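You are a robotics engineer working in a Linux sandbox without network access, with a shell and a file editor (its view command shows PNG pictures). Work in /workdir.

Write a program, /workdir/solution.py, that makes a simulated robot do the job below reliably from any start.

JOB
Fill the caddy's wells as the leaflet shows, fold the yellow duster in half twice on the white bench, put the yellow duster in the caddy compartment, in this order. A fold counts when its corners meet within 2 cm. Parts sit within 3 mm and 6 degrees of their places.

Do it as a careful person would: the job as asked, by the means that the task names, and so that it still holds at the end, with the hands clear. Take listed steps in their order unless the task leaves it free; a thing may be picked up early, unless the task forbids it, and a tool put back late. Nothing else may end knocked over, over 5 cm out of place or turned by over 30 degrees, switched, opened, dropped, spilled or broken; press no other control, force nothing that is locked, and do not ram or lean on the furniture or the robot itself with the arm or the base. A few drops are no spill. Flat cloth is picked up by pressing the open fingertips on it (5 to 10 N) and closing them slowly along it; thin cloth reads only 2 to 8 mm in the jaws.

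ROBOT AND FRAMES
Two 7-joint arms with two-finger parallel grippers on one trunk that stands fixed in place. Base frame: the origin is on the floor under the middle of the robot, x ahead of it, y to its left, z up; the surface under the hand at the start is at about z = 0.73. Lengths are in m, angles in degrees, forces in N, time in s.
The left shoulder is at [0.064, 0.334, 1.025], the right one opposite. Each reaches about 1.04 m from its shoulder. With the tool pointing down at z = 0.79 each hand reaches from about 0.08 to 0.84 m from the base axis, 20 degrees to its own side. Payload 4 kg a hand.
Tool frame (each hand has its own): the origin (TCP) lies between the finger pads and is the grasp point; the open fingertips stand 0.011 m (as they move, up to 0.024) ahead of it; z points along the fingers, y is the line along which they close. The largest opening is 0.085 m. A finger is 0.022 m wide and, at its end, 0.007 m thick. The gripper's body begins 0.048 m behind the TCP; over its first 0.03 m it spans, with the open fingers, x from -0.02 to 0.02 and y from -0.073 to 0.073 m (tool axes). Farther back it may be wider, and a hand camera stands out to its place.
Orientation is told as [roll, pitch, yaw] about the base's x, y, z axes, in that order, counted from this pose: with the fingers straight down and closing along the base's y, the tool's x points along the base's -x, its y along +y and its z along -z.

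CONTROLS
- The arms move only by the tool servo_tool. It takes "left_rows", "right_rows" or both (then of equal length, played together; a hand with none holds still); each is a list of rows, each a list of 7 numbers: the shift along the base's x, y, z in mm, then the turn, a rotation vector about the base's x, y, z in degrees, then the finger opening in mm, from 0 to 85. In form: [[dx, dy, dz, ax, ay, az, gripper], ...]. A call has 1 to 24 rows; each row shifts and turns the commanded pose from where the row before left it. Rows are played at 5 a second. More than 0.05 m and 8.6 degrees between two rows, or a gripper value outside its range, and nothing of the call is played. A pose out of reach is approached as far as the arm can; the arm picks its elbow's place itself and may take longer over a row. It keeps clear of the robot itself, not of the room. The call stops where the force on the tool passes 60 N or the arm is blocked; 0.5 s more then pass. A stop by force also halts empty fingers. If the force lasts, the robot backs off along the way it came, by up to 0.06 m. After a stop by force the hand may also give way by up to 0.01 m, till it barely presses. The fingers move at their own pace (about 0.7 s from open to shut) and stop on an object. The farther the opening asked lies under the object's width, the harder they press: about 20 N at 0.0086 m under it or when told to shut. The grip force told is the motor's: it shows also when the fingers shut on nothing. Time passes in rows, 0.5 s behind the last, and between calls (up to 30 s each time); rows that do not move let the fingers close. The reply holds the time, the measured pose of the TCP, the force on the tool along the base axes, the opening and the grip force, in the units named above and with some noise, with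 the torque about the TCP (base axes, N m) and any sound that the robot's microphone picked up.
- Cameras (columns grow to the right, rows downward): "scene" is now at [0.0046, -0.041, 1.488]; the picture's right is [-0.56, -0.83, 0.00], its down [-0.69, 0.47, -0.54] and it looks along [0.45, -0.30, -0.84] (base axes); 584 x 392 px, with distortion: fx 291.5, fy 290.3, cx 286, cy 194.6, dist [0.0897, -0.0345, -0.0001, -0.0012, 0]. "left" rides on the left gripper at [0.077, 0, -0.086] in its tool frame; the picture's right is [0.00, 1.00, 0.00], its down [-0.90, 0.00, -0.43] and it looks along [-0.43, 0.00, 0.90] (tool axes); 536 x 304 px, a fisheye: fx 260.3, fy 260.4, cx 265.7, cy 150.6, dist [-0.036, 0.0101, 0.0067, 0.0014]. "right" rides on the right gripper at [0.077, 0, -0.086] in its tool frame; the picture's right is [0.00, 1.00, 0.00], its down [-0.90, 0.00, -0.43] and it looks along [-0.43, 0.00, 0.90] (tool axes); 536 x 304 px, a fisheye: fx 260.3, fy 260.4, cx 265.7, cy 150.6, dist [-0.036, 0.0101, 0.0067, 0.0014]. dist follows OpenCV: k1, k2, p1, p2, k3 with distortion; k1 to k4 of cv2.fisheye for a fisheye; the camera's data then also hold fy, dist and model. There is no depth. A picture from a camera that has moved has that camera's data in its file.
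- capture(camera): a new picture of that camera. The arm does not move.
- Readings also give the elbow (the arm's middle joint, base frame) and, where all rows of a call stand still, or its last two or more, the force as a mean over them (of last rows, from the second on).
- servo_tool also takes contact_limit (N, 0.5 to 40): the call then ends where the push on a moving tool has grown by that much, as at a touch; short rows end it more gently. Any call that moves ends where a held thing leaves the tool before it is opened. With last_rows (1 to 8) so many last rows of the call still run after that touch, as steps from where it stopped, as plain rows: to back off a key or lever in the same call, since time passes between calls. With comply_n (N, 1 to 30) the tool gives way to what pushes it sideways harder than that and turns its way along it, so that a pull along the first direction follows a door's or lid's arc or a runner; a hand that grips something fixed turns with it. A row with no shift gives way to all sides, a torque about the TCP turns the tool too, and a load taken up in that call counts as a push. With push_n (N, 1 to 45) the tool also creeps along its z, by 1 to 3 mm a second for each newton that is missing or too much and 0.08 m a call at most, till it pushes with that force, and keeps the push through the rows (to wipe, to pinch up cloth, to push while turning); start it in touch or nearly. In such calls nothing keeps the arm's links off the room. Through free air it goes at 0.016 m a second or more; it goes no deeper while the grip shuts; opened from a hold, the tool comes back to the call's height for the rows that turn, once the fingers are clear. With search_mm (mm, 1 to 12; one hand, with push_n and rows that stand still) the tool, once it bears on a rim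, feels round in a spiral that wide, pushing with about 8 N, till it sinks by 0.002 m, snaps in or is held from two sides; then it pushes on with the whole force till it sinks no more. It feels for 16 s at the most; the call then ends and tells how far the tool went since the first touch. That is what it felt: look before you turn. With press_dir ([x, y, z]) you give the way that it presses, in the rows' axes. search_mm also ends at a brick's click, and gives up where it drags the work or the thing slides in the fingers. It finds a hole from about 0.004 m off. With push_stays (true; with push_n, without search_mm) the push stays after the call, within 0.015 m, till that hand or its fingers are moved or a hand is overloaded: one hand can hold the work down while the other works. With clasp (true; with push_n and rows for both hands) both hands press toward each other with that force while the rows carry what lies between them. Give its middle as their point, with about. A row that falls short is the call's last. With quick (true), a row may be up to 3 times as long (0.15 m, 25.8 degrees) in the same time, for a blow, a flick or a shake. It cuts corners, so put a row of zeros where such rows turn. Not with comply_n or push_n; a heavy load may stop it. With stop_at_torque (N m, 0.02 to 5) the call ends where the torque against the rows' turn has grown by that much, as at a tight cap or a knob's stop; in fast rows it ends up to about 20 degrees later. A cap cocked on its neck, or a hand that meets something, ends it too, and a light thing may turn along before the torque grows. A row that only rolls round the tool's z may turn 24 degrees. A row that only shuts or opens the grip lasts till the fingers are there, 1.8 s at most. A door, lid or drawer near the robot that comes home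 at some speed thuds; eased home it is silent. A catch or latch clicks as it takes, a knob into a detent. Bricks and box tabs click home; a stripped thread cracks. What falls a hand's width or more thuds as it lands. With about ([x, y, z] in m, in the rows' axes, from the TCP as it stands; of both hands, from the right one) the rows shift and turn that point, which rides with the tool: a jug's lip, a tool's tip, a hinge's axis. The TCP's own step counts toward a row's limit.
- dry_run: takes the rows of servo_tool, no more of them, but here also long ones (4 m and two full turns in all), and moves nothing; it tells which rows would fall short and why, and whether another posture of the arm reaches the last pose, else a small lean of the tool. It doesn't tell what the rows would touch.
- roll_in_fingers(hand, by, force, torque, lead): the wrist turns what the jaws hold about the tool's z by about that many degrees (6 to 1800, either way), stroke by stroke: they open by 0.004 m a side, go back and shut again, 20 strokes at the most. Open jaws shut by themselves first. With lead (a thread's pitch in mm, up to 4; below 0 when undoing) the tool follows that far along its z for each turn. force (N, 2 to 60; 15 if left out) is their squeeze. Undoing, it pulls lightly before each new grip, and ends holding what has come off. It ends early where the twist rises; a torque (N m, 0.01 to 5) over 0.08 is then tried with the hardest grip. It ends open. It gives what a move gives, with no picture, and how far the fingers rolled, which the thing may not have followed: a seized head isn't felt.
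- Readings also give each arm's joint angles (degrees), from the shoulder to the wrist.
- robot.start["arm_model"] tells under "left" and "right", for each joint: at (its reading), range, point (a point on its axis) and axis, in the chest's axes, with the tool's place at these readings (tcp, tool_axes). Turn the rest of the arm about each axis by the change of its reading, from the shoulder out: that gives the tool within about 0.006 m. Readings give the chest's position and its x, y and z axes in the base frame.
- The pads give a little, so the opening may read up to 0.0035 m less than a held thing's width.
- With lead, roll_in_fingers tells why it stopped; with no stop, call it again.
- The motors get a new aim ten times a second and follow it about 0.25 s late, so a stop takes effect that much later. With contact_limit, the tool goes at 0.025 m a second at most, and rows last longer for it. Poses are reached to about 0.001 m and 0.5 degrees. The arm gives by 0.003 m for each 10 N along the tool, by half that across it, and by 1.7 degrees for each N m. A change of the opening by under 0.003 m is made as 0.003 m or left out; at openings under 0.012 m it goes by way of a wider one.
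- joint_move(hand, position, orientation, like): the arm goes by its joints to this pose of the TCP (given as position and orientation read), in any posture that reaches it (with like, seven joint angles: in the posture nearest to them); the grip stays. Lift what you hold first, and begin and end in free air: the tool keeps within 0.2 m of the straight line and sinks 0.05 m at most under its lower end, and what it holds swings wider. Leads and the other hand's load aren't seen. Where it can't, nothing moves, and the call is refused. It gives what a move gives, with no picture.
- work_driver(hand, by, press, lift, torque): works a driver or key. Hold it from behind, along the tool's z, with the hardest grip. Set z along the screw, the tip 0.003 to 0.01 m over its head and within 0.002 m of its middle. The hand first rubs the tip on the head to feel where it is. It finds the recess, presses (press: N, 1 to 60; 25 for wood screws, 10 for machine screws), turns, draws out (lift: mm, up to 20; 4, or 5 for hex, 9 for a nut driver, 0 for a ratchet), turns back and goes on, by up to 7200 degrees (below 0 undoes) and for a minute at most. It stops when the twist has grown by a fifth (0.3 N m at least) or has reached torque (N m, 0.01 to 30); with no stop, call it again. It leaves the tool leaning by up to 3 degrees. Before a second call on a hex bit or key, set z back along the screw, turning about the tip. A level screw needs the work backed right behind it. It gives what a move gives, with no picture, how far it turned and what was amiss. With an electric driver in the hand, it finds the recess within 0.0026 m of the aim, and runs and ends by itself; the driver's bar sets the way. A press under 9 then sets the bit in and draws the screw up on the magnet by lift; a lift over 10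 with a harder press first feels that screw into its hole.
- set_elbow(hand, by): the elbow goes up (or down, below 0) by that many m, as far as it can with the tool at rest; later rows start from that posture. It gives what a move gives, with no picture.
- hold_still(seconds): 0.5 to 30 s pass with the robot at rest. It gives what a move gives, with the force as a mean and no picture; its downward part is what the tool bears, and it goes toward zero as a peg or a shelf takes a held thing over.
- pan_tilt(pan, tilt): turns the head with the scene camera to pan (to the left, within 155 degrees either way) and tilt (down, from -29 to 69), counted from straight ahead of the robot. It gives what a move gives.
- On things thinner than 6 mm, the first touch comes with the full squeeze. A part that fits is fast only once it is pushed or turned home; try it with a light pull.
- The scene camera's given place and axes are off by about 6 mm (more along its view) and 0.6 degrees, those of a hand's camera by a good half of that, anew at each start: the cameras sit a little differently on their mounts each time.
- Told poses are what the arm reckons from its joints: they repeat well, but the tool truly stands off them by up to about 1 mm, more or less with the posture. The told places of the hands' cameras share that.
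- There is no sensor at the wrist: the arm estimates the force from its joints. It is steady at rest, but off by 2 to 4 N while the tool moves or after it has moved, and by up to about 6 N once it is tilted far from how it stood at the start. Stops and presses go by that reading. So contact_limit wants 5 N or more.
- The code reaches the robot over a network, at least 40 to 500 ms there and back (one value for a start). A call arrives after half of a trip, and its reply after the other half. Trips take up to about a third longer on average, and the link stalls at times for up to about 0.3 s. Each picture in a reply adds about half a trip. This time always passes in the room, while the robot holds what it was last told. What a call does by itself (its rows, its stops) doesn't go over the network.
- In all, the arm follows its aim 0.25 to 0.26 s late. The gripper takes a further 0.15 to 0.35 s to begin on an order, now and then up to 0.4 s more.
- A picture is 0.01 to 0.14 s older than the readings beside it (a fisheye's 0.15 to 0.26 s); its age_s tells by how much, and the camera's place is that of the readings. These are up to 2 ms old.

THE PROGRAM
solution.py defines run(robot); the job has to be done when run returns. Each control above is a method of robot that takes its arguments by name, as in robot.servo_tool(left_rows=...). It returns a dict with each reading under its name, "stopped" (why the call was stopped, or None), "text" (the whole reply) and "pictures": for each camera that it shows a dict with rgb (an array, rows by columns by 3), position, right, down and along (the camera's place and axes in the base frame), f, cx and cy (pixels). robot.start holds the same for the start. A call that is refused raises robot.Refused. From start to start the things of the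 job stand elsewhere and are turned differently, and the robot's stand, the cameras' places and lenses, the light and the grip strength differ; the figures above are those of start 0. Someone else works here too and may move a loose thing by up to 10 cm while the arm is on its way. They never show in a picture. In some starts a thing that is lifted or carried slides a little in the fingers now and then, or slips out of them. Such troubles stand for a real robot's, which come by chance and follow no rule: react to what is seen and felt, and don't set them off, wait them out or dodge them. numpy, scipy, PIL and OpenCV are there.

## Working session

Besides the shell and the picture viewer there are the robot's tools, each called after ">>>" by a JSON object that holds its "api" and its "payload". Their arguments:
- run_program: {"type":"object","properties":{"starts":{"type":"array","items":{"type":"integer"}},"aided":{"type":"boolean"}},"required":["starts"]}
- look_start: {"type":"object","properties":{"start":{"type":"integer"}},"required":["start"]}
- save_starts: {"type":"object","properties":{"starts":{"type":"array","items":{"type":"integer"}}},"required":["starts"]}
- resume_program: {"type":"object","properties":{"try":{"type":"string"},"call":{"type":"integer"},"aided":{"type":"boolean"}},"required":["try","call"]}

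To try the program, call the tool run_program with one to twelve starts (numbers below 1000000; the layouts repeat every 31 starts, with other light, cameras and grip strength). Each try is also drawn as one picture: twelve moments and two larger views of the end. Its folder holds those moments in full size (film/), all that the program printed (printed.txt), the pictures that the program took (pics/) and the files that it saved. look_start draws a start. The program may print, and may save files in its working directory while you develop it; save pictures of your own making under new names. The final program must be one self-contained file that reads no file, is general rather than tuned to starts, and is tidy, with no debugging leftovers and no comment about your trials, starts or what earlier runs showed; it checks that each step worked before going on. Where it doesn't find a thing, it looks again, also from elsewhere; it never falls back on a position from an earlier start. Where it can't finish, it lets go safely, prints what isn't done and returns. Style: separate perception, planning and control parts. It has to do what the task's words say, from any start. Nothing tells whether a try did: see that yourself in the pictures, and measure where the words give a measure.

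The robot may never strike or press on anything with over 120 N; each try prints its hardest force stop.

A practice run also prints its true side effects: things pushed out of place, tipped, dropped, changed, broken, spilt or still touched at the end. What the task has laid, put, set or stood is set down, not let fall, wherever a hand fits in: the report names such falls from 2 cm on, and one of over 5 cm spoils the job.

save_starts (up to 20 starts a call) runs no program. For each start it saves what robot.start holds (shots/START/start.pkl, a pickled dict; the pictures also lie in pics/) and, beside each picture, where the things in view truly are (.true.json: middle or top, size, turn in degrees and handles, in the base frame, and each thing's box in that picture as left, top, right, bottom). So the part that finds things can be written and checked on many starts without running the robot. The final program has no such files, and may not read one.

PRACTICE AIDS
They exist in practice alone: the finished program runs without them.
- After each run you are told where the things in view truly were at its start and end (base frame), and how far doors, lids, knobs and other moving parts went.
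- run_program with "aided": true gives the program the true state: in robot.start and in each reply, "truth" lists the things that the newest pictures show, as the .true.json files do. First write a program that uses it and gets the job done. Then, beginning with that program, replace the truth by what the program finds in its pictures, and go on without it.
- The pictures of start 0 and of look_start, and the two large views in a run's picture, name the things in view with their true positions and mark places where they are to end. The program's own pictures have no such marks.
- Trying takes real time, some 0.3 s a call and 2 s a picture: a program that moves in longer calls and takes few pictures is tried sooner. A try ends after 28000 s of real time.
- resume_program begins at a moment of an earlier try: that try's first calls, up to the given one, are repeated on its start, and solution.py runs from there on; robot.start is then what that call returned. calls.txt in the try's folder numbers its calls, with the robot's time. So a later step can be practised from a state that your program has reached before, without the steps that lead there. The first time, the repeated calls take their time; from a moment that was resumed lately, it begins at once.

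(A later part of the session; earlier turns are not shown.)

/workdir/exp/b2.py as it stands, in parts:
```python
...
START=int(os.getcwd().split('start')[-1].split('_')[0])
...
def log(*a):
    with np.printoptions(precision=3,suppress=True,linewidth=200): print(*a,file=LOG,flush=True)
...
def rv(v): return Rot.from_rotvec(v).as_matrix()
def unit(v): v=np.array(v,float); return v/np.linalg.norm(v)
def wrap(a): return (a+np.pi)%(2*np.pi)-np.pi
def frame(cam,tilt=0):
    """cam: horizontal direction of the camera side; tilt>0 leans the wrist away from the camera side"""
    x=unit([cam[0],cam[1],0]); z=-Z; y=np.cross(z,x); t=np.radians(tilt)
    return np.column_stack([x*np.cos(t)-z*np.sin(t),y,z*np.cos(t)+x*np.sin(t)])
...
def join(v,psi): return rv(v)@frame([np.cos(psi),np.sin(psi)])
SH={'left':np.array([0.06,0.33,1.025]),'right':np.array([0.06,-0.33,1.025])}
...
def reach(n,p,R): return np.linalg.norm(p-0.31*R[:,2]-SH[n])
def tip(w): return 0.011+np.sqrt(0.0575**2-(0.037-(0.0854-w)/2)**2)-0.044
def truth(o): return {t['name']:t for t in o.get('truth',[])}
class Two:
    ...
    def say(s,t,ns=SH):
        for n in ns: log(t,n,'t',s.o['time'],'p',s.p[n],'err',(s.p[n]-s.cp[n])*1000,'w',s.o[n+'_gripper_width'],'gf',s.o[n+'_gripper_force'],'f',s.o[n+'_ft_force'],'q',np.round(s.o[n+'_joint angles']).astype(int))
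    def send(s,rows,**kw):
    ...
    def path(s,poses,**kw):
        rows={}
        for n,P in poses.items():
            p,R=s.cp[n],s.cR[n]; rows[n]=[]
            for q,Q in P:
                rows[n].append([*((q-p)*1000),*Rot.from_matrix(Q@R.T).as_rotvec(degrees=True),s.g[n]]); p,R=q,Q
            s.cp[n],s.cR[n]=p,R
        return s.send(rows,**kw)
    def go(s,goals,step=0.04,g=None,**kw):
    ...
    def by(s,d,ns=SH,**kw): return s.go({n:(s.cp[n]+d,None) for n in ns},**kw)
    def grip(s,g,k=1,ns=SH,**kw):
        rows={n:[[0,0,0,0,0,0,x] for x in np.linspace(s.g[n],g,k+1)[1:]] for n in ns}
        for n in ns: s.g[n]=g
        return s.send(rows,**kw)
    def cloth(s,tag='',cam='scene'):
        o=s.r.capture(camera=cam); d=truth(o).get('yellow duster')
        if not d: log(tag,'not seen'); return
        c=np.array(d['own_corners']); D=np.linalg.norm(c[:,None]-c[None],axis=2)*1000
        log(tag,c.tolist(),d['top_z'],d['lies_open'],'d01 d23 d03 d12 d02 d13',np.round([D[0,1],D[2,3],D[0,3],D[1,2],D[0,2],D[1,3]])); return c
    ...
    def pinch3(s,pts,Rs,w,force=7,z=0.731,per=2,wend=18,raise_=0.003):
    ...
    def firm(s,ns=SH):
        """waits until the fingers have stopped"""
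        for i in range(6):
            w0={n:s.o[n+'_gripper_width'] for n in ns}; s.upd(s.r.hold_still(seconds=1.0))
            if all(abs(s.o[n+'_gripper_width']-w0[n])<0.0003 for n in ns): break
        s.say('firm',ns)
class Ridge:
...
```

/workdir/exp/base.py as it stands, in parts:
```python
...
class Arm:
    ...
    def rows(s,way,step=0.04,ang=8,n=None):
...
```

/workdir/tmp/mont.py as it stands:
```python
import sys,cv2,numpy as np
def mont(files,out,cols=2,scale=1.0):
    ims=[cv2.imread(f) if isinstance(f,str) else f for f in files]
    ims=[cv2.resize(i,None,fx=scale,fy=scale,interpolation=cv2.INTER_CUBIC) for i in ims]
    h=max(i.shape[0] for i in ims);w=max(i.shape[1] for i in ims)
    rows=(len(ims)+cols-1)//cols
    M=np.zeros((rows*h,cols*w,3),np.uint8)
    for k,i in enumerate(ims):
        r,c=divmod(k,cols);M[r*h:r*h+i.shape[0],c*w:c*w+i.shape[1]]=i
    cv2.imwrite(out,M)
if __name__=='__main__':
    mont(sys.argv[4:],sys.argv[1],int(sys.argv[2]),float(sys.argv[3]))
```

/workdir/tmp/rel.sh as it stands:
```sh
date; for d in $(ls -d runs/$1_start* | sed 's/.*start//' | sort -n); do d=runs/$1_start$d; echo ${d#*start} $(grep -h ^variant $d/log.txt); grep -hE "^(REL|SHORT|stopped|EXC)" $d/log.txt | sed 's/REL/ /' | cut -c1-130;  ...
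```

>>> {"api": "run_program", "payload": {"starts": [8,39,70,101,132,163], "aided": true}}

```text
start 8: the program ran to its end; ended at 104 s after 45 calls; force stops 0; side effects: none; picture: runs/012_start8/film.png
truly, at the start (base frame, m): wooden caddy middle [0.442, 0.046, 0.752], turned -43.0 degrees; green wax pot middle [0.493, 0.245, 0.761], turned 19.0 degrees; orange polish bottle middle [0.665, 0.098, 0.777], turned -71.0 degrees; blue polish bottle middle [0.572, 0.162, 0.777], turned 158.0 degrees; white swab tube middle [0.482, 0.335, 0.764], turned 97.0 degrees; red buffing brush middle [0.431, 0.304, 0.766], turned -33.0 degrees; yellow duster middle [0.684, -0.133, 0.73], its own corners [[0.501, -0.131, 0.731], [0.674, -0.31, 0.731], [0.857, -0.137, 0.731], [0.684, 0.041, 0.731]], 100% lying open; white bench top [0.653, 0.049, 0.73], turned -45.0 degrees; caddy compartment top [0.424, 0.027, 0.745], turned -43.0 degrees; polishing project board middle [0.471, 0.077, 0.734], turned -43.0 degrees; polishing kit leaflet middle [0.766, 0.204, 0.863], turned -45.0 degrees
truly, at the end (base frame, m): wooden caddy middle [0.442, 0.046, 0.752], turned -43.0 degrees; orange polish bottle middle [0.665, 0.098, 0.777], turned -71.0 degrees; blue polish bottle middle [0.572, 0.162, 0.777], turned 158.0 degrees; white swab tube middle [0.482, 0.335, 0.764], turned 97.0 degrees; red buffing brush middle [0.431, 0.304, 0.766], turned -33.0 degrees; yellow duster middle [0.598, -0.175, 0.742], its own corners [[0.681, -0.128, 0.731], [0.679, -0.175, 0.731], [0.67, -0.206, 0.731], [0.669, -0.161, 0.731]], 30% lying open; white bench top [0.653, 0.049, 0.73], turned -45.0 degrees; polishing project board middle [0.471, 0.077, 0.734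], turned -43.0 degrees; polishing kit leaflet middle [0.766, 0.204, 0.863], turned -45.0 degrees

start 39: the program ran to its end; ended at 131 s after 45 calls; force stops 0; side effects: none; picture: runs/012_start39/film.png
truly, at the start (base frame, m): wooden caddy middle [0.442, 0.046, 0.752], turned -43.0 degrees; green wax pot middle [0.493, 0.245, 0.761], turned 19.0 degrees; orange polish bottle middle [0.665, 0.098, 0.777], turned -71.0 degrees; blue polish bottle middle [0.572, 0.162, 0.777], turned 158.0 degrees; white swab tube middle [0.482, 0.335, 0.764], turned 97.0 degrees; red buffing brush middle [0.431, 0.304, 0.766], turned -33.0 degrees; yellow duster middle [0.684, -0.133, 0.73], its own corners [[0.501, -0.131, 0.731], [0.674, -0.31, 0.731], [0.857, -0.137, 0.731], [0.684, 0.041, 0.731]], 100% lying open; white bench top [0.653, 0.049, 0.73], turned -45.0 degrees; caddy compartment top [0.424, 0.027, 0.745], turned -43.0 degrees; polishing kit leaflet middle [0.766, 0.204, 0.863], turned -45.0 degrees; polishing project board middle [0.471, 0.077, 0.734], turned -43.0 degrees; door lever middle [0.503, 0.66, 1.021], turned to -0.0 degrees (shut 0.0, open 40.0)
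truly, at the end (base frame, m): wooden caddy middle [0.442, 0.046, 0.752], turned -43.0 degrees; green wax pot middle [0.493, 0.245, 0.761], turned 19.0 degrees; orange polish bottle middle [0.665, 0.098, 0.777], turned -71.0 degrees; blue polish bottle middle [0.572, 0.162, 0.777], turned 158.0 degrees; white swab tube middle [0.482, 0.335, 0.764], turned 97.0 degrees; red buffing brush middle [0.431, 0.304, 0.766], turned -33.0 degrees; yellow duster middle [0.599, -0.172, 0.74], its own corners [[0.682, -0.111, 0.731], [0.669, -0.147, 0.731], [0.662, -0.215, 0.731], [0.675, -0.206, 0.731]], 31% lying open; white bench top [0.653, 0.049, 0.73], turned -45.0 degrees; caddy compartment top [0.424, 0.027, 0.745], turned -43.0 degrees; polishing project board middle [0.471, 0.077, 0.734], turned -43.0 degrees; polishing kit leaflet middle [0.766, 0.204, 0.863], turned -45.0 degrees
truly, parts that move: door lever turns from 0 (shut) to 40 (open) degrees: -0 at the start, -0 to -0 on the way, -0 at the end

start 70: the program ran to its end; ended at 127 s after 45 calls; force stops 0; side effects: none; picture: runs/012_start70/film.png
truly, at the start (base frame, m): wooden caddy middle [0.442, 0.046, 0.752], turned -43.0 degrees; green wax pot middle [0.493, 0.245, 0.761], turned 19.0 degrees; orange polish bottle middle [0.665, 0.098, 0.777], turned -71.0 degrees; blue polish bottle middle [0.572, 0.162, 0.777], turned 158.0 degrees; white swab tube middle [0.482, 0.335, 0.764], turned 97.0 degrees; red buffing brush middle [0.431, 0.304, 0.766], turned -33.0 degrees; yellow duster middle [0.684, -0.133, 0.73], its own corners [[0.501, -0.131, 0.731], [0.674, -0.31, 0.731], [0.857, -0.137, 0.731], [0.684, 0.041, 0.731]], 100% lying open; white bench top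 [0.653, 0.049, 0.73], turned -45.0 degrees; caddy compartment top [0.424, 0.027, 0.745], turned -43.0 degrees; polishing kit leaflet middle [0.766, 0.204, 0.863], turned -45.0 degrees; polishing project board middle [0.471, 0.077, 0.734], turned -43.0 degrees; door lever middle [0.503, 0.66, 1.021], turned to -0.0 degrees (shut 0.0, open 40.0)
truly, at the end (base frame, m): wooden caddy middle [0.442, 0.046, 0.752], turned -43.0 degrees; green wax pot middle [0.493, 0.245, 0.761], turned 19.0 degrees; orange polish bottle middle [0.665, 0.098, 0.777], turned -71.0 degrees; blue polish bottle middle [0.572, 0.162, 0.777], turned 158.0 degrees; white swab tube middle [0.482, 0.335, 0.764], turned 97.0 degrees; red buffing brush middle [0.431, 0.304, 0.766], turned -33.0 degrees; yellow duster middle [0.588, -0.13, 0.738], its own corners [[0.604, -0.001, 0.732], [0.628, -0.05, 0.731], [0.679, -0.228, 0.731], [0.658, -0.166, 0.732]], 43% lying open; white bench top [0.653, 0.049, 0.73], turned -45.0 degrees; caddy compartment top [0.424, 0.027, 0.745], turned -43.0 degrees; polishing project board middle [0.471, 0.077, 0.734], turned -43.0 degrees; polishing kit leaflet middle [0.766, 0.204, 0.863], turned -45.0 degrees
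truly, parts that move: door lever turns from 0 (shut) to 40 (open) degrees: -0 at the start, -0 to -0 on the way, -0 at the end

start 101: the program ran to its end; ended at 120 s after 45 calls; force stops 0; side effects: none; picture: runs/012_start101/film.png
truly, at the start (base frame, m): wooden caddy middle [0.442, 0.046, 0.752], turned -43.0 degrees; green wax pot middle [0.493, 0.245, 0.761], turned 19.0 degrees; orange polish bottle middle [0.665, 0.098, 0.777], turned -71.0 degrees; blue polish bottle middle [0.572, 0.162, 0.777], turned 158.0 degrees; white swab tube middle [0.482, 0.335, 0.764], turned 97.0 degrees; red buffing brush middle [0.431, 0.304, 0.766], turned -33.0 degrees; yellow duster middle [0.684, -0.133, 0.73], its own corners [[0.501, -0.131, 0.731], [0.674, -0.31, 0.731], [0.857, -0.137, 0.731], [0.684, 0.041, 0.731]], 100% lying open; white bench top [0.653, 0.049, 0.73], turned -45.0 degrees; caddy compartment top [0.424, 0.027, 0.745], turned -43.0 degrees; polishing project board middle [0.471, 0.077, 0.734], turned -43.0 degrees; polishing kit leaflet middle [0.766, 0.204, 0.863], turned -45.0 degrees; door lever middle [0.503, 0.66, 1.021], turned to -0.0 degrees (shut 0.0, open 40.0)
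truly, at the end (base frame, m): wooden caddy middle [0.442, 0.046, 0.752], turned -43.0 degrees; green wax pot middle [0.493, 0.245, 0.761], turned 19.0 degrees; orange polish bottle middle [0.665, 0.098, 0.777], turned -71.0 degrees; blue polish bottle middle [0.572, 0.162, 0.777], turned 158.0 degrees; white swab tube middle [0.482, 0.335, 0.764], turned 97.0 degrees; red buffing brush middle [0.431, 0.304, 0.766], turned -33.0 degrees; yellow duster middle [0.585, -0.128, 0.74], its own corners [[0.589, 0.007, 0.747], [0.654, -0.069, 0.731], [0.662, -0.172, 0.731], [0.671, -0.165, 0.731]], 40% lying open; white bench top [0.653, 0.049, 0.73], turned -45.0 degrees; caddy compartment top [0.424, 0.027, 0.745], turned -43.0 degrees; polishing project board middle [0.471, 0.077, 0.734], turned -43.0 degrees; polishing kit leaflet middle [0.766, 0.204, 0.863], turned -45.0 degrees
truly, parts that move: door lever turns from 0 (shut) to 40 (open) degrees: -0 at the start, -0 to -0 on the way, -0 at the end

start 132: the program ran to its end; ended at 104 s after 46 calls; force stops 0; side effects: none; picture: runs/012_start132/film.png
truly, at the start (base frame, m): wooden caddy middle [0.442, 0.046, 0.752], turned -43.0 degrees; green wax pot middle [0.493, 0.245, 0.761], turned 19.0 degrees; orange polish bottle middle [0.665, 0.098, 0.777], turned -71.0 degrees; blue polish bottle middle [0.572, 0.162, 0.777], turned 158.0 degrees; white swab tube middle [0.482, 0.335, 0.764], turned 97.0 degrees; red buffing brush middle [0.431, 0.304, 0.766], turned -33.0 degrees; yellow duster middle [0.684, -0.133, 0.73], its own corners [[0.501, -0.131, 0.731], [0.674, -0.31, 0.731], [0.857, -0.137, 0.731], [0.684, 0.041, 0.731]], 100% lying open; white bench top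 [0.653, 0.049, 0.73], turned -45.0 degrees; caddy compartment top [0.424, 0.027, 0.745], turned -43.0 degrees; polishing project board middle [0.471, 0.077, 0.734], turned -43.0 degrees; polishing kit leaflet middle [0.766, 0.204, 0.863], turned -45.0 degrees; door lever middle [0.502, 0.66, 1.021], turned to -0.0 degrees (shut 0.0, open 40.0)
truly, at the end (base frame, m): wooden caddy middle [0.442, 0.046, 0.752], turned -43.0 degrees; green wax pot middle [0.493, 0.245, 0.761], turned 19.0 degrees; orange polish bottle middle [0.665, 0.098, 0.777], turned -71.0 degrees; blue polish bottle middle [0.572, 0.162, 0.777], turned 158.0 degrees; white swab tube middle [0.482, 0.335, 0.764], turned 97.0 degrees; red buffing brush middle [0.431, 0.304, 0.766], turned -33.0 degrees; yellow duster middle [0.603, -0.165, 0.735], its own corners [[0.695, -0.162, 0.731], [0.693, -0.166, 0.731], [0.672, -0.213, 0.731], [0.665, -0.176, 0.734]], 30% lying open; white bench top [0.653, 0.049, 0.73], turned -45.0 degrees; caddy compartment top [0.424, 0.027, 0.745], turned -43.0 degrees; polishing project board middle [0.471, 0.077, 0.734], turned -43.0 degrees; polishing kit leaflet middle [0.766, 0.204, 0.863], turned -45.0 degrees
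truly, parts that move: door lever turns from 0 (shut) to 40 (open) degrees: -0 at the start, -0 to -0 on the way, -0 at the end

start 163: the program ran to its end; ended at 121 s after 45 calls; force stops 0; side effects: none; picture: runs/012_start163/film.png
truly, at the start (base frame, m): wooden caddy middle [0.442, 0.046, 0.752], turned -43.0 degrees; green wax pot middle [0.493, 0.245, 0.761], turned 19.0 degrees; orange polish bottle middle [0.665, 0.098, 0.777], turned -71.0 degrees; blue polish bottle middle [0.572, 0.162, 0.777], turned 158.0 degrees; white swab tube middle [0.482, 0.335, 0.764], turned 97.0 degrees; red buffing brush middle [0.431, 0.304, 0.766], turned -33.0 degrees; yellow duster middle [0.684, -0.133, 0.73], its own corners [[0.501, -0.131, 0.731], [0.674, -0.31, 0.731], [0.857, -0.137, 0.731], [0.684, 0.041, 0.731]], 100% lying open; white bench top [0.653, 0.049, 0.73], turned -45.0 degrees; caddy compartment top [0.424, 0.027, 0.745], turned -43.0 degrees; polishing kit leaflet middle [0.766, 0.204, 0.863], turned -45.0 degrees; polishing project board middle [0.471, 0.077, 0.734], turned -43.0 degrees; door lever middle [0.503, 0.66, 1.021], turned to -0.0 degrees (shut 0.0, open 40.0)
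truly, at the end (base frame, m): wooden caddy middle [0.442, 0.046, 0.752], turned -43.0 degrees; green wax pot middle [0.493, 0.245, 0.761], turned 19.0 degrees; orange polish bottle middle [0.665, 0.098, 0.777], turned -71.0 degrees; blue polish bottle middle [0.572, 0.162, 0.777], turned 158.0 degrees; white swab tube middle [0.482, 0.335, 0.764], turned 97.0 degrees; red buffing brush middle [0.431, 0.304, 0.766], turned -33.0 degrees; yellow duster middle [0.589, -0.187, 0.734], its own corners [[0.67, -0.197, 0.731], [0.671, -0.216, 0.731], [0.662, -0.225, 0.731], [0.66, -0.196, 0.733]], 29% lying open; white bench top [0.653, 0.049, 0.73], turned -45.0 degrees; caddy compartment top [0.424, 0.027, 0.745], turned -43.0 degrees; polishing project board middle [0.471, 0.077, 0.734], turned -43.0 degrees; polishing kit leaflet middle [0.766, 0.204, 0.863], turned -45.0 degrees
truly, parts that move: door lever turns from 0 (shut) to 40 (open) degrees: -0 at the start, -0 to -0 on the way, -0 at the end
```

```bash
cd /workdir && bash tmp/rel.sh 012; L=""; for s in 8 39 70 101; do L="$L $(ls runs/012_start$s/pics/*_right.png | tail -n +2 | head -4)"; done; python3 tmp/mont.py tmp/m.png 4 0.85 $L
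```

```text
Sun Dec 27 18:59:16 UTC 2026
8 variant 46 0.03 0 0 25
  fold1 (-5 -162 1) (-254 -134 1) (-259 -143 1) (-11 -156 2) max 255
  pinched (-1 -136 1) (-245 -118 1) (-242 -136 1) (-16 -133 2) max 245
  lifted (-4 -128 1) (-241 -115 1) (-231 -139 1) (-23 -129 2) max 238
  pinchedR (-15 -134 1) (-232 -119 1) (-210 -144 1) (-53 -139 1) max 218
SHORT right [-0.012  0.002 -0.009]
  hang (-132 -91 21) (-148 -138 41) (-169 -151 65) (-109 -112 52) max 83
SHORT left [-0.004 -0.013  0.012]
  down (-113 -134 1) (-144 -178 1) (-173 -191 1) (-144 -156 2) max 82
  end (-105 -145 1) (-140 -177 1) (-168 -192 1) (-137 -160 1) max 79
firml 2.0/28  firmr 2.0/23  firml 4.0/27  firmr 2.8/27  upl 2.0/27  upr 2.8/27  
39 variant 46 0.05 0 0 25
  fold1 (22 -118 1) (-223 -157 1) (-252 -162 1) (-4 -165 1) max 278
SHORT left [ 0.013  0.009 -0.006]
SHORT right [-0.038  0.003  0.007]
  pinched (12 -88 1) (-219 -148 1) (-230 -151 1) (-7 -141 1) max 250
  lifted (13 -89 1) (-205 -147 1) (-206 -160 1) (-16 -147 1) max 230
  pinchedR (4 -98 1) (-200 -148 1) (-168 -161 14) (-47 -139 1) max 210
  hang (-103 -142 13) (-112 -156 47) (-110 -179 84) (-78 -173 83) max 80
  down (-97 -136 1) (-130 -151 1) (-180 -190 5) (-158 -180 1) max 98
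  end (-93 -134 1) (-127 -150 1) (-180 -193 1) (-165 -196 1) max 106
firml 1.7/36  firmr 2.0/7  firml 2.0/34  firmr 2.3/28  upl 1.7/35  upr 2.3/28  
70 variant 46 0.04 15 0 20
  fold1 (7 -161 1) (-243 -159 1) (-245 -158 1) (1 -156 2) max 252
SHORT right [-0.032  0.004  0.005]
  pinched (32 -100 1) (-204 -181 1) (-211 -175 1) (15 -97 2) max 254
  lifted (29 -91 1) (-203 -180 1) (-210 -175 1) (-6 -110 1) max 253
  pinchedR (30 -88 1) (-199 -180 1) (-182 -179 1) (-34 -137 1) max 247
  hang (-57 -43 1) (-151 -95 1) (-100 -186 69) (-89 -148 65) max 164
  down (-70 -1 4) (-87 -52 1) (-176 -206 1) (-151 -152 3) max 231
  end (-70 -1 2) (-88 -52 1) (-177 -214 1) (-148 -156 2) max 239
firml 2.5/4  firmr 2.1/40  firml 2.1/17  firmr 2.1/14  upl 2.1/16  upr 2.1/14  
101 variant 76 0.03 0 0 25
  fold1 (6 -161 1) (-245 -158 1) (-248 -159 2) (-1 -156 2) max 254
SHORT right [-0.03   0.005  0.007]
  pinched (18 -132 1) (-231 -146 1) (-231 -136 1) (3 -127 2) max 249
  lifted (18 -121 1) (-229 -147 1) (-224 -138 2) (1 -119 2) max 248
  pinchedR (18 -120 1) (-218 -151 1) (-194 -150 2) (-29 -146 1) max 239
  hang (-62 -71 1) (-168 -78 1) (-115 -147 60) (-104 -155 54) max 113
  down (-72 10 20) (-86 -84 1) (-150 -158 1) (-139 -160 1) max 186
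  end (-75 16 17) (-83 -84 1) (-150 -163 1) (-139 -164 1) max 194
firml 2.1/34  firmr 2.3/5  firml 8.1/27  firmr 2.1/34  upl 7.3/25  upr 2.1/34  
132 variant 46 0.03 0 4 18
  fold1 (3 -163 1) (-247 -158 1) (-250 -157 1) (-3 -158 2) max 253
SHORT right [-0.027  0.005  0.003]
  pinched (6 -148 1) (-245 -134 1) (-245 -132 1) (-11 -136 2) max 252
  lifted (6 -143 1) (-243 -134 1) (-238 -140 1) (-17 -133 2) max 249
  pinchedR (-14 -160 1) (-231 -151 1) (-205 -170 1) (-60 -153 15) max 217
  hang (-96 -160 29) (-135 -172 33) (-156 -173 68) (-107 -148 61) max 72
  down (-123 -178 1) (-126 -180 1) (-173 -199 1) (-155 -166 4) max 54
  end (-120 -179 1) (-124 -180 1) (-172 -199 1) (-151 -168 4) max 56
firml 2.2/30  firmr 2.2/30  firml 2.2/31  firmr 2.9/30  upl 2.2/30  upr 2.9/30  
163 variant 76 0.03 15 0 20
  fold1 (4 -161 1) (-247 -161 1) (-248 -159 1) (-2 -158 2) max 252
SHORT right [-0.03   0.005  0.006]
  pinched (-11 -133 1) (-235 -145 1) (-233 -141 2) (-18 -126 2) max 224
  lifted (-32 -156 1) (-226 -147 1) (-222 -144 2) (-40 -150 2) max 195
  pinchedR (-69 -170 1) (-182 -170 1) (-177 -170 1) (-83 -150 19) max 112
  hang (-115 -173 76) (-122 -177 75) (-123 -178 84) (-95 -158 90) max 37
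  down (-168 -184 3) (-181 -195 1) (-191 -194 1) (-177 -173 5) max 25
  end (-162 -186 1) (-175 -200 1) (-187 -200 1) (-168 -178 3) max 29
firml 2.1/34  firmr 2.1/37  firml 2.3/37  firmr 2.8/37  upl 2.3/37  upr 2.8/38  
```

View /workdir/tmp/m.png

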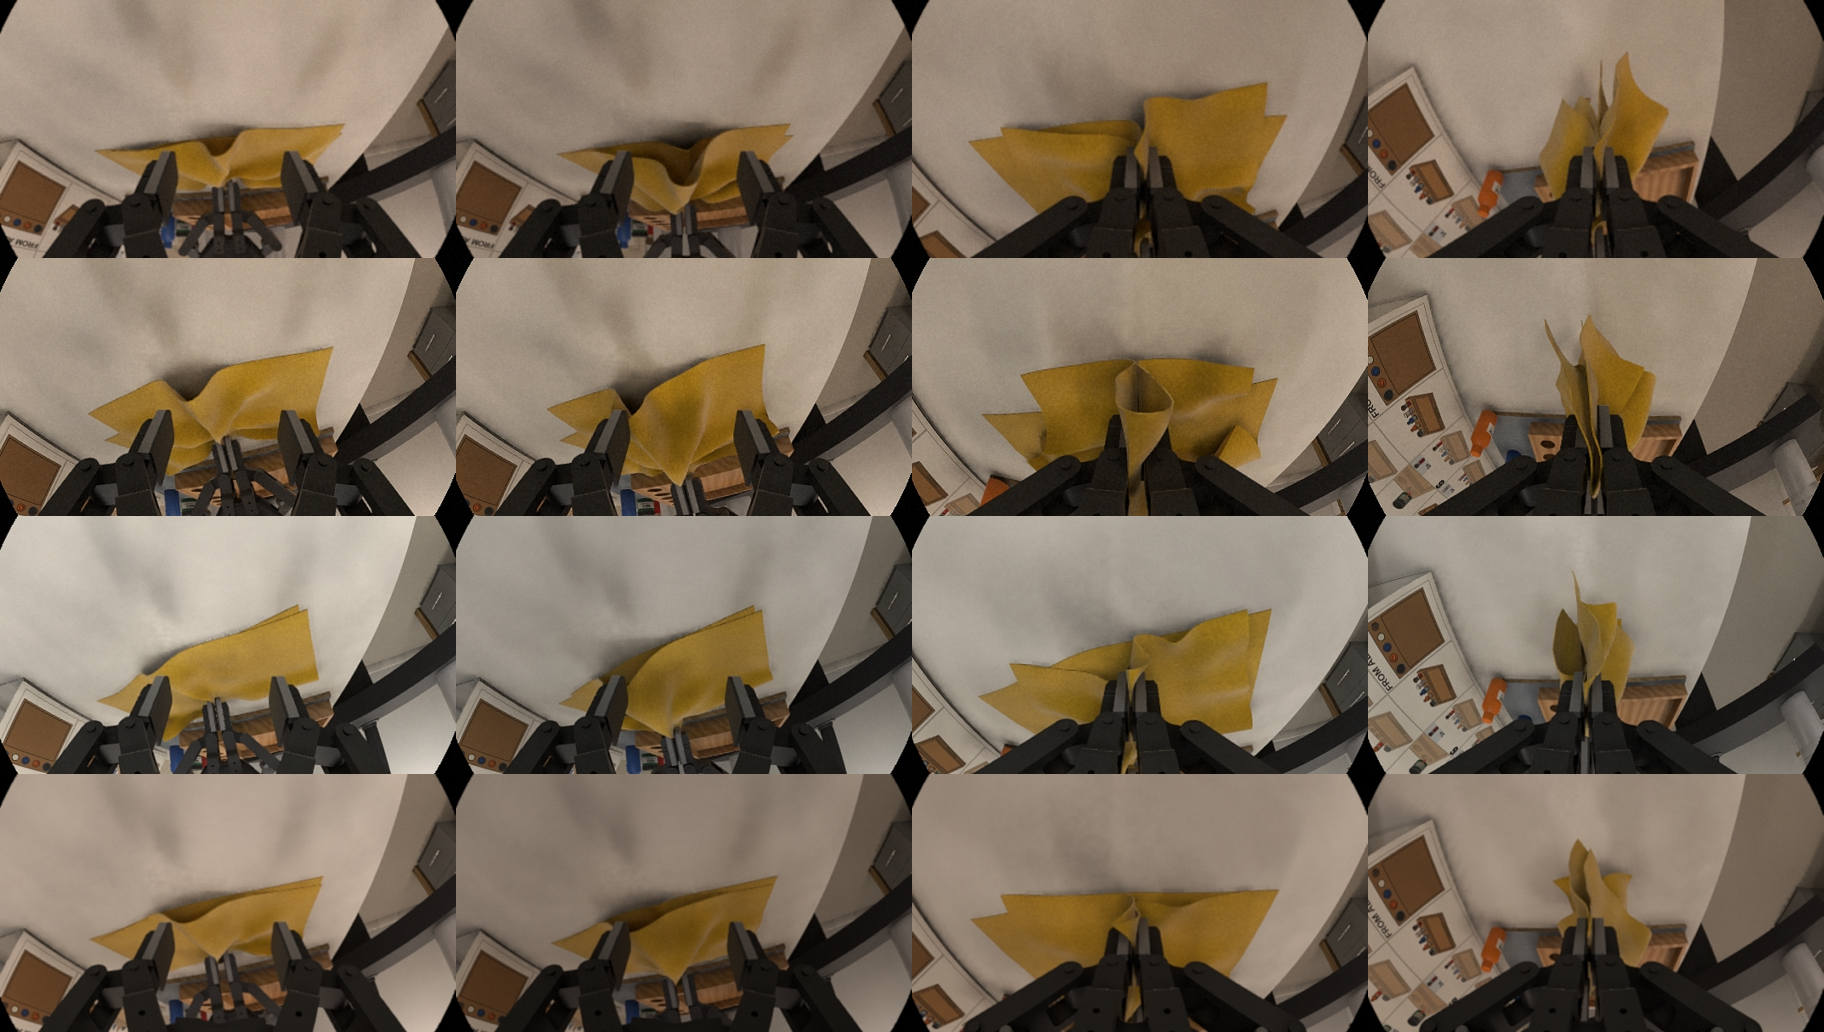

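```bash
cd /workdir
cat >> exp/b2.py <<'EOF'
class Edge:
    """edge pinch: the inner fingertip pins the cloth, the outer one pushes the edge"""
    def __init__(s,T,pts,Rs,d,G,t,F,gap=0.012,z=0.730,bias=0.0,wend=14):
        s.T=T; s.ns=ns=list(pts); s.d=d; w0=G+gap; s.R0=Rs; ax=np.cross(d,Z)
        def pose(n,w,P):
            R=rv(ax*(np.arctan(t/(w+0.007))+np.radians(bias)))@Rs[n]; sg=np.sign(R[:,1]@d)
            low=np.array([0.011*np.sign(-Rs[n][2,0]) if abs(Rs[n][2,0])>0.03 else 0,sg*w/2,tip(w)])
            return P-R@low,R
        P={n:np.r_[(pts[n]+d*G)[:2],z+t] for n in ns}
        T.go({n:pose(n,w0,P[n]+Z*0.04) for n in ns},g=w0*1000); T.grip(w0*1000,2,ns)
        T.go({n:pose(n,w0,P[n]+Z*0.004) for n in ns},step=0.012); T.grip(w0*1000,2,ns)
        T.grip(w0*1000,6,ns,push_n=F,press_dir=[0,0,-1]); T.say('pressed',ns)
        for n in ns: P[n][2]+=T.p[n][2]-pose(n,w0,P[n])[0][2]-SINK*F
        ws=np.linspace(w0,wend/1000,int(round((w0*1000-wend)/6))+1)[1:]; rows={n:[] for n in ns}
        for n in ns:
            p,R=T.cp[n],T.cR[n]
            for w in ws:
                q,Q=pose(n,w,P[n]); r=np.r_[(q-p)*1000,Rot.from_matrix(Q@R.T).as_rotvec(degrees=True)]; p,R=q,Q
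                rows[n]+=[[*(r*0),w*1000],[*r,w*1000]]
            up=0.0003*F+0.0005
            rows[n]+=[[0,0,0,0,0,0,wend],[0,0,up*1000,0,0,0,wend]]+[[*(d*wend/2),0,0,0,0]]+[[0,0,0,0,0,0,0]]*3; T.g[n]=0
            T.cp[n],T.cR[n]=p+Z*up+d*wend/2000,R
        T.send(rows); T.firm(ns)
        s.k={n:np.r_[P[n][:2],z] for n in ns}
        s.loc={n:T.cR[n].T@(s.k[n]-T.cp[n]) for n in ns}; s.Q={n:T.cR[n].copy() for n in ns}
        s.st=np.zeros(5); s.m=np.mean([s.k[n] for n in ns],0)
    def at(s,v):
        A=rv(Z*v[3]); out={}
        for n in s.ns:
            k=s.m+v[:3]+A@(s.k[n]-s.m); R=A@rv(np.cross(Z,s.d)*v[4])@s.Q[n]
            dd=SH[n]-k; dd[2]=0; ax=np.cross(Z,unit(dd))
            for e in np.arange(0,50,0.5):
                Q=rv(ax*np.radians(e))@R
                if reach(n,k-Q@s.loc[n],Q)<0.715: break
            out[n]=(k-Q@s.loc[n],Q)
        return out
    def via(s,*W,step=0.012):
        L=[]
        for w in W:
            v=s.st.copy()
            if 'xy' in w: v[:2]=w['xy'][:2]-s.m[:2]
            if 'z' in w: v[2]=w['z']
            if 'a' in w: v[3]=w['a']
            if 'lean' in w: v[4]=np.radians(w['lean'])
            d=v-s.st
            k=int(max(np.linalg.norm(d[:3])/w.get('step',step),np.degrees(np.linalg.norm(d[3:]))/5,0))+1
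            L+=[s.at(s.st+d*t) for t in np.arange(1,k+1)/k]; s.st=v
        return s.T.path({n:[l[n] for l in L] for n in s.ns})
SINK=0.0
EOF
cat > exp/e9.py <<'EOF'
def run(robot):
  try: run2(robot)
  except Exception as x: log('EXC',repr(x))
def run2(robot):
    T=Two(robot); tr=truth(robot.start); b=tr['white bench']; a=np.radians(b['yaw']+90)
    fw=np.array([np.cos(a),np.sin(a),0]); lf=np.cross(Z,fw); B=lambda x,y:np.array(b['top'])+fw*x+lf*y
    def rel(tag,cam='left'):
        c0=T.cloth(tag,cam); c=(c0-np.array(b['top']))@np.array([fw,lf,Z]).T*1000; D=np.linalg.norm(c[:,None]-c[None],axis=2)
        log('REL',tag,' '.join('(%d %d %d)'%tuple(np.round(x)) for x in c),'max',round(D.max())); return c0
    c=np.array(tr['yellow duster']['own_corners'])
    i=START//31
    w,F=42,6; ins=0.012
    two,G,F2,bias,lean=[(1,0.035,10,0,45),(1,0.035,10,1.5,0),(1,0.045,15,0.5,30),(0,0.035,10,0,45),(0,0.045,10,1.5,0),(0,0.028,15,0.5,30)][i%6]
    log('variant',two,G,F2,bias,lean)
    pl,pr=(c[0]+c[3])/2,(c[1]+c[2])/2; e=unit(pr-pl)
    Rs={'left':frame(e,15),'right':frame(e,10)}
    pts={'left':pl+e*ins,'right':pr-e*ins}
    T.go({n:(np.r_[pts[n][:2],0.93],Rs[n]) for n in SH})
    T.pinch3(pts,Rs,w,F,wend=12)
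    turn=wrap(np.arctan2(-fw[1],-fw[0])-np.arctan2(e[1],e[0]))
    H=Ridge(T); H.via(dict(z=0.02,step=0.004),dict(z=0.13)); H.via(dict(xy=B(-0.14,-0.23),a=turn))
    H.via(dict(xy=B(-0.14,-0.15),z=0.085),dict(xy=B(-0.14,-0.03),z=0.004,lean=lf*0.26))
    T.grip(25,3); T.by(Z*0.1,step=0.02); c=rel('fold1','scene')
    near,far=(c[1]+c[2])/2,(c[0]+c[3])/2; d=unit(near-far); e=np.cross(Z,d)*np.sign(np.cross(Z,d)@-lf); Ln=np.linalg.norm(near-far)
    if two:
        pts={'left':far-e*0.107,'right':far-e*0.012}; Rs={'left':frame(e,22),'right':frame(e,-8)}
        T.go({n:(np.r_[(pts[n]+e*(0.03 if n=='right' else -0.03))[:2],0.87],Rs[n]) for n in SH})
    else:
        pts={'left':far-e*0.052}; Rs={'left':frame(e,0)}
        T.go({'left':(np.r_[pts['left'][:2],0.87],Rs['left']),'right':(np.r_[(far+near)[:2]/2+e[:2]*0.10,0.86],frame(e,-20))})
    E=Edge(T,pts,Rs,d,G,0.0017,F2,bias=bias); rel('pinched'); robot.capture(camera='right')
    m=E.m.copy(); R=Ln/2-G
    E.via(dict(xy=m+d*0.015,z=0.03,step=0.005)); T.say('up',pts); rel('lift');robot.capture(camera='right')
    E.via(dict(xy=m+d*R*0.5,z=R*0.65),dict(xy=m+d*R,z=R*0.8,lean=lean/2),dict(xy=m+d*R*1.5,z=R*0.55,lean=lean)); c=rel('over')
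    near2=(c[1]+c[2])/2; end=m+d*2*R+(near2-near)
    E.via(dict(xy=end,z=0.012+lean*0.0002,step=0.008)); rel('down'); robot.capture(camera='right')
    T.grip(20,4,pts); rel('open')
    T.by(d*0.05,pts,step=0.008); T.by(Z*0.08,pts,step=0.02); rel('end')
EOF
cat exp/b2.py exp/e9.py > solution.py
```

```text
(no output)
```

>>> {"api": "run_program", "payload": {"starts": [8,39,70,101,132,163], "aided": true}}

```text
start 8: the program ran to its end; ended at 74 s after 39 calls; force stops 0; side effects: none; picture: runs/013_start8/film.png
truly, at the start (base frame, m): wooden caddy middle [0.442, 0.046, 0.752], turned -43.0 degrees; green wax pot middle [0.493, 0.245, 0.761], turned 19.0 degrees; orange polish bottle middle [0.665, 0.098, 0.777], turned -71.0 degrees; blue polish bottle middle [0.572, 0.162, 0.777], turned 158.0 degrees; white swab tube middle [0.482, 0.335, 0.764], turned 97.0 degrees; red buffing brush middle [0.431, 0.304, 0.766], turned -33.0 degrees; yellow duster middle [0.684, -0.133, 0.73], its own corners [[0.501, -0.131, 0.731], [0.674, -0.31, 0.731], [0.857, -0.137, 0.731], [0.684, 0.041, 0.731]], 100% lying open; white bench top [0.653, 0.049, 0.73], turned -45.0 degrees; caddy compartment top [0.424, 0.027, 0.745], turned -43.0 degrees; polishing project board middle [0.471, 0.077, 0.734], turned -43.0 degrees; polishing kit leaflet middle [0.766, 0.204, 0.863], turned -45.0 degrees
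truly, at the end (base frame, m): wooden caddy middle [0.442, 0.046, 0.752], turned -43.0 degrees; green wax pot middle [0.493, 0.245, 0.761], turned 19.0 degrees; orange polish bottle middle [0.665, 0.098, 0.777], turned -71.0 degrees; blue polish bottle middle [0.572, 0.162, 0.777], turned 158.0 degrees; white swab tube middle [0.482, 0.335, 0.764], turned 97.0 degrees; red buffing brush middle [0.431, 0.304, 0.766], turned -33.0 degrees; yellow duster middle [0.615, -0.103, 0.732], its own corners [[0.748, -0.054, 0.731], [0.57, -0.229, 0.731], [0.57, -0.232, 0.731], [0.743, -0.053, 0.732]], 54% lying open; white bench top [0.653, 0.049, 0.73], turned -45.0 degrees; caddy compartment top [0.424, 0.027, 0.745], turned -43.0 degrees; polishing project board middle [0.471, 0.077, 0.734], turned -43.0 degrees

start 39: the program ran to its end; ended at 77 s after 38 calls; force stops 0; side effects: none; picture: runs/013_start39/film.png
truly, at the start (base frame, m): wooden caddy middle [0.442, 0.046, 0.752], turned -43.0 degrees; green wax pot middle [0.493, 0.245, 0.761], turned 19.0 degrees; orange polish bottle middle [0.665, 0.098, 0.777], turned -71.0 degrees; blue polish bottle middle [0.572, 0.162, 0.777], turned 158.0 degrees; white swab tube middle [0.482, 0.335, 0.764], turned 97.0 degrees; red buffing brush middle [0.431, 0.304, 0.766], turned -33.0 degrees; yellow duster middle [0.684, -0.133, 0.73], its own corners [[0.501, -0.131, 0.731], [0.674, -0.31, 0.731], [0.857, -0.137, 0.731], [0.684, 0.041, 0.731]], 100% lying open; white bench top [0.653, 0.049, 0.73], turned -45.0 degrees; caddy compartment top [0.424, 0.027, 0.745], turned -43.0 degrees; polishing kit leaflet middle [0.766, 0.204, 0.863], turned -45.0 degrees; polishing project board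 middle [0.471, 0.077, 0.734], turned -43.0 degrees; door lever middle [0.503, 0.66, 1.021], turned to -0.0 degrees (shut 0.0, open 40.0)
truly, at the end (base frame, m): wooden caddy middle [0.442, 0.046, 0.752], turned -43.0 degrees; green wax pot middle [0.493, 0.245, 0.761], turned 19.0 degrees; orange polish bottle middle [0.665, 0.098, 0.777], turned -71.0 degrees; blue polish bottle middle [0.572, 0.162, 0.777], turned 158.0 degrees; white swab tube middle [0.482, 0.335, 0.764], turned 97.0 degrees; red buffing brush middle [0.431, 0.304, 0.766], turned -33.0 degrees; yellow duster middle [0.616, -0.105, 0.731], its own corners [[0.745, -0.042, 0.731], [0.574, -0.223, 0.731], [0.565, -0.238, 0.731], [0.749, -0.074, 0.731]], 60% lying open; white bench top [0.653, 0.049, 0.73], turned -45.0 degrees; caddy compartment top [0.424, 0.027, 0.745], turned -43.0 degrees; polishing project board middle [0.471, 0.077, 0.734], turned -43.0 degrees; polishing kit leaflet middle [0.766, 0.204, 0.863], turned -45.0 degrees
truly, parts that move: door lever turns from 0 (shut) to 40 (open) degrees: -0 at the start, -0 to -0 on the way, -0 at the end

start 70: the program ran to its end; ended at 85 s after 38 calls; force stops 0; side effects: none; picture: runs/013_start70/film.png
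truly, at the start (base frame, m): wooden caddy middle [0.442, 0.046, 0.752], turned -43.0 degrees; green wax pot middle [0.493, 0.245, 0.761], turned 19.0 degrees; orange polish bottle middle [0.665, 0.098, 0.777], turned -71.0 degrees; blue polish bottle middle [0.572, 0.162, 0.777], turned 158.0 degrees; white swab tube middle [0.482, 0.335, 0.764], turned 97.0 degrees; red buffing brush middle [0.431, 0.304, 0.766], turned -33.0 degrees; yellow duster middle [0.684, -0.133, 0.73], its own corners [[0.501, -0.131, 0.731], [0.674, -0.31, 0.731], [0.857, -0.137, 0.731], [0.684, 0.041, 0.731]], 100% lying open; white bench top [0.653, 0.049, 0.73], turned -45.0 degrees; caddy compartment top [0.424, 0.027, 0.745], turned -43.0 degrees; polishing kit leaflet middle [0.766, 0.204, 0.863], turned -45.0 degrees; polishing project board middle [0.471, 0.077, 0.734], turned -43.0 degrees; door lever middle [0.503, 0.66, 1.021], turned to -0.0 degrees (shut 0.0, open 40.0)
truly, at the end (base frame, m): wooden caddy middle [0.442, 0.046, 0.752], turned -43.0 degrees; green wax pot middle [0.493, 0.245, 0.761], turned 19.0 degrees; orange polish bottle middle [0.665, 0.098, 0.777], turned -71.0 degrees; blue polish bottle middle [0.572, 0.162, 0.777], turned 158.0 degrees; white swab tube middle [0.482, 0.335, 0.764], turned 97.0 degrees; red buffing brush middle [0.431, 0.304, 0.766], turned -33.0 degrees; yellow duster middle [0.579, -0.129, 0.735], its own corners [[0.583, -0.204, 0.733], [0.568, -0.217, 0.731], [0.566, -0.218, 0.731], [0.57, -0.203, 0.733]], 29% lying open; white bench top [0.653, 0.049, 0.73], turned -45.0 degrees; caddy compartment top [0.424, 0.027, 0.745], turned -43.0 degrees; polishing project board middle [0.471, 0.077, 0.734], turned -43.0 degrees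; polishing kit leaflet middle [0.766, 0.204, 0.863], turned -45.0 degrees
truly, parts that move: door lever turns from 0 (shut) to 40 (open) degrees: -0 at the start, -0 to -0 on the way, -0 at the end

start 101: the program ran to its end; ended at 59 s after 22 calls; force stops 0; side effects: duster is still touched; picture: runs/013_start101/film.png
truly, at the start (base frame, m): wooden caddy middle [0.442, 0.046, 0.752], turned -43.0 degrees; green wax pot middle [0.493, 0.245, 0.761], turned 19.0 degrees; orange polish bottle middle [0.665, 0.098, 0.777], turned -71.0 degrees; blue polish bottle middle [0.572, 0.162, 0.777], turned 158.0 degrees; white swab tube middle [0.482, 0.335, 0.764], turned 97.0 degrees; red buffing brush middle [0.431, 0.304, 0.766], turned -33.0 degrees; yellow duster middle [0.684, -0.133, 0.73], its own corners [[0.501, -0.131, 0.731], [0.674, -0.31, 0.731], [0.857, -0.137, 0.731], [0.684, 0.041, 0.731]], 100% lying open; white bench top [0.653, 0.049, 0.73], turned -45.0 degrees; caddy compartment top [0.424, 0.027, 0.745], turned -43.0 degrees; polishing project board middle [0.471, 0.077, 0.734], turned -43.0 degrees; polishing kit leaflet middle [0.766, 0.204, 0.863], turned -45.0 degrees; door lever middle [0.503, 0.66, 1.021], turned to -0.0 degrees (shut 0.0, open 40.0)
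truly, at the end (base frame, m): wooden caddy middle [0.442, 0.046, 0.752], turned -43.0 degrees; green wax pot middle [0.493, 0.245, 0.761], turned 19.0 degrees; orange polish bottle middle [0.665, 0.098, 0.777], turned -71.0 degrees; blue polish bottle middle [0.572, 0.162, 0.777], turned 158.0 degrees; white swab tube middle [0.482, 0.335, 0.764], turned 97.0 degrees; red buffing brush middle [0.431, 0.304, 0.766], turned -33.0 degrees; yellow duster middle [0.616, -0.102, 0.732], its own corners [[0.75, -0.053, 0.731], [0.572, -0.229, 0.731], [0.571, -0.231, 0.732], [0.742, -0.053, 0.732]], 53% lying open; white bench top [0.653, 0.049, 0.73], turned -45.0 degrees; caddy compartment top [0.424, 0.027, 0.745], turned -43.0 degrees; polishing kit leaflet middle [0.766, 0.204, 0.863], turned -45.0 degrees; polishing project board middle [0.471, 0.077, 0.734], turned -43.0 degrees; primer can middle [1.021, -0.007, 0.809], turned -60.0 degrees; silicone tub middle [1.134, -0.149, 0.78], turned -31.0 degrees
truly, parts that move: door lever turns from 0 (shut) to 40 (open) degrees: -0 at the start, -0 to -0 on the way, -0 at the end

start 132: the program ran to its end; ended at 78 s after 38 calls; force stops 0; side effects: none; picture: runs/013_start132/film.png
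truly, at the start (base frame, m): wooden caddy middle [0.442, 0.046, 0.752], turned -43.0 degrees; green wax pot middle [0.493, 0.245, 0.761], turned 19.0 degrees; orange polish bottle middle [0.665, 0.098, 0.777], turned -71.0 degrees; blue polish bottle middle [0.572, 0.162, 0.777], turned 158.0 degrees; white swab tube middle [0.482, 0.335, 0.764], turned 97.0 degrees; red buffing brush middle [0.431, 0.304, 0.766], turned -33.0 degrees; yellow duster middle [0.684, -0.133, 0.73], its own corners [[0.501, -0.131, 0.731], [0.674, -0.31, 0.731], [0.857, -0.137, 0.731], [0.684, 0.041, 0.731]], 100% lying open; white bench top [0.653, 0.049, 0.73], turned -45.0 degrees; caddy compartment top [0.424, 0.027, 0.745], turned -43.0 degrees; polishing project board middle [0.471, 0.077, 0.734], turned -43.0 degrees; polishing kit leaflet middle [0.766, 0.204, 0.863], turned -45.0 degrees; door lever middle [0.502, 0.66, 1.021], turned to -0.0 degrees (shut 0.0, open 40.0)
truly, at the end (base frame, m): wooden caddy middle [0.442, 0.046, 0.752], turned -43.0 degrees; orange polish bottle middle [0.665, 0.098, 0.777], turned -71.0 degrees; blue polish bottle middle [0.572, 0.162, 0.777], turned 158.0 degrees; white swab tube middle [0.482, 0.335, 0.764], turned 97.0 degrees; yellow duster middle [0.58, -0.148, 0.735], its own corners [[0.597, -0.194, 0.752], [0.549, -0.244, 0.731], [0.548, -0.246, 0.731], [0.606, -0.16, 0.734]], 34% lying open; white bench top [0.653, 0.049, 0.73], turned -45.0 degrees; caddy compartment top [0.424, 0.027, 0.745], turned -43.0 degrees; polishing project board middle [0.471, 0.077, 0.734], turned -43.0 degrees; primer can middle [1.021, -0.007, 0.809], turned -60.0 degrees; polishing kit leaflet middle [0.766, 0.204, 0.863], turned -45.0 degrees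; silicone tub middle [1.134, -0.148, 0.78], turned -31.0 degrees
truly, parts that move: door lever turns from 0 (shut) to 40 (open) degrees: -0 at the start, -0 to -0 on the way, -0 at the end

start 163: the program ran to its end; ended at 69 s after 31 calls; force stops 0; side effects: duster is still touched; picture: runs/013_start163/film.png
truly, at the start (base frame, m): wooden caddy middle [0.442, 0.046, 0.752], turned -43.0 degrees; green wax pot middle [0.493, 0.245, 0.761], turned 19.0 degrees; orange polish bottle middle [0.665, 0.098, 0.777], turned -71.0 degrees; blue polish bottle middle [0.572, 0.162, 0.777], turned 158.0 degrees; white swab tube middle [0.482, 0.335, 0.764], turned 97.0 degrees; red buffing brush middle [0.431, 0.304, 0.766], turned -33.0 degrees; yellow duster middle [0.684, -0.133, 0.73], its own corners [[0.501, -0.131, 0.731], [0.674, -0.31, 0.731], [0.857, -0.137, 0.731], [0.684, 0.041, 0.731]], 100% lying open; white bench top [0.653, 0.049, 0.73], turned -45.0 degrees; caddy compartment top [0.424, 0.027, 0.745], turned -43.0 degrees; polishing kit leaflet middle [0.766, 0.204, 0.863], turned -45.0 degrees; polishing project board middle [0.471, 0.077, 0.734], turned -43.0 degrees; door lever middle [0.503, 0.66, 1.021], turned to -0.0 degrees (shut 0.0, open 40.0)
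truly, at the end (base frame, m): wooden caddy middle [0.442, 0.046, 0.752], turned -43.0 degrees; green wax pot middle [0.493, 0.245, 0.761], turned 19.0 degrees; orange polish bottle middle [0.665, 0.098, 0.777], turned -71.0 degrees; blue polish bottle middle [0.572, 0.162, 0.777], turned 158.0 degrees; yellow duster middle [0.606, -0.128, 0.745], its own corners [[0.73, -0.098, 0.732], [0.572, -0.237, 0.731], [0.572, -0.241, 0.731], [0.606, -0.161, 0.797]], 40% lying open; white bench top [0.653, 0.049, 0.73], turned -45.0 degrees; caddy compartment top [0.424, 0.027, 0.745], turned -43.0 degrees; polishing project board middle [0.471, 0.077, 0.734], turned -43.0 degrees; polishing kit leaflet middle [0.766, 0.204, 0.863], turned -45.0 degrees; primer can middle [1.021, -0.007, 0.809], turned -60.0 degrees; silicone tub middle [1.134, -0.149, 0.78], turned -31.0 degrees
truly, parts that move: door lever turns from 0 (shut) to 40 (open) degrees: -0 at the start, -0 to -0 on the way, -0 at the end
```

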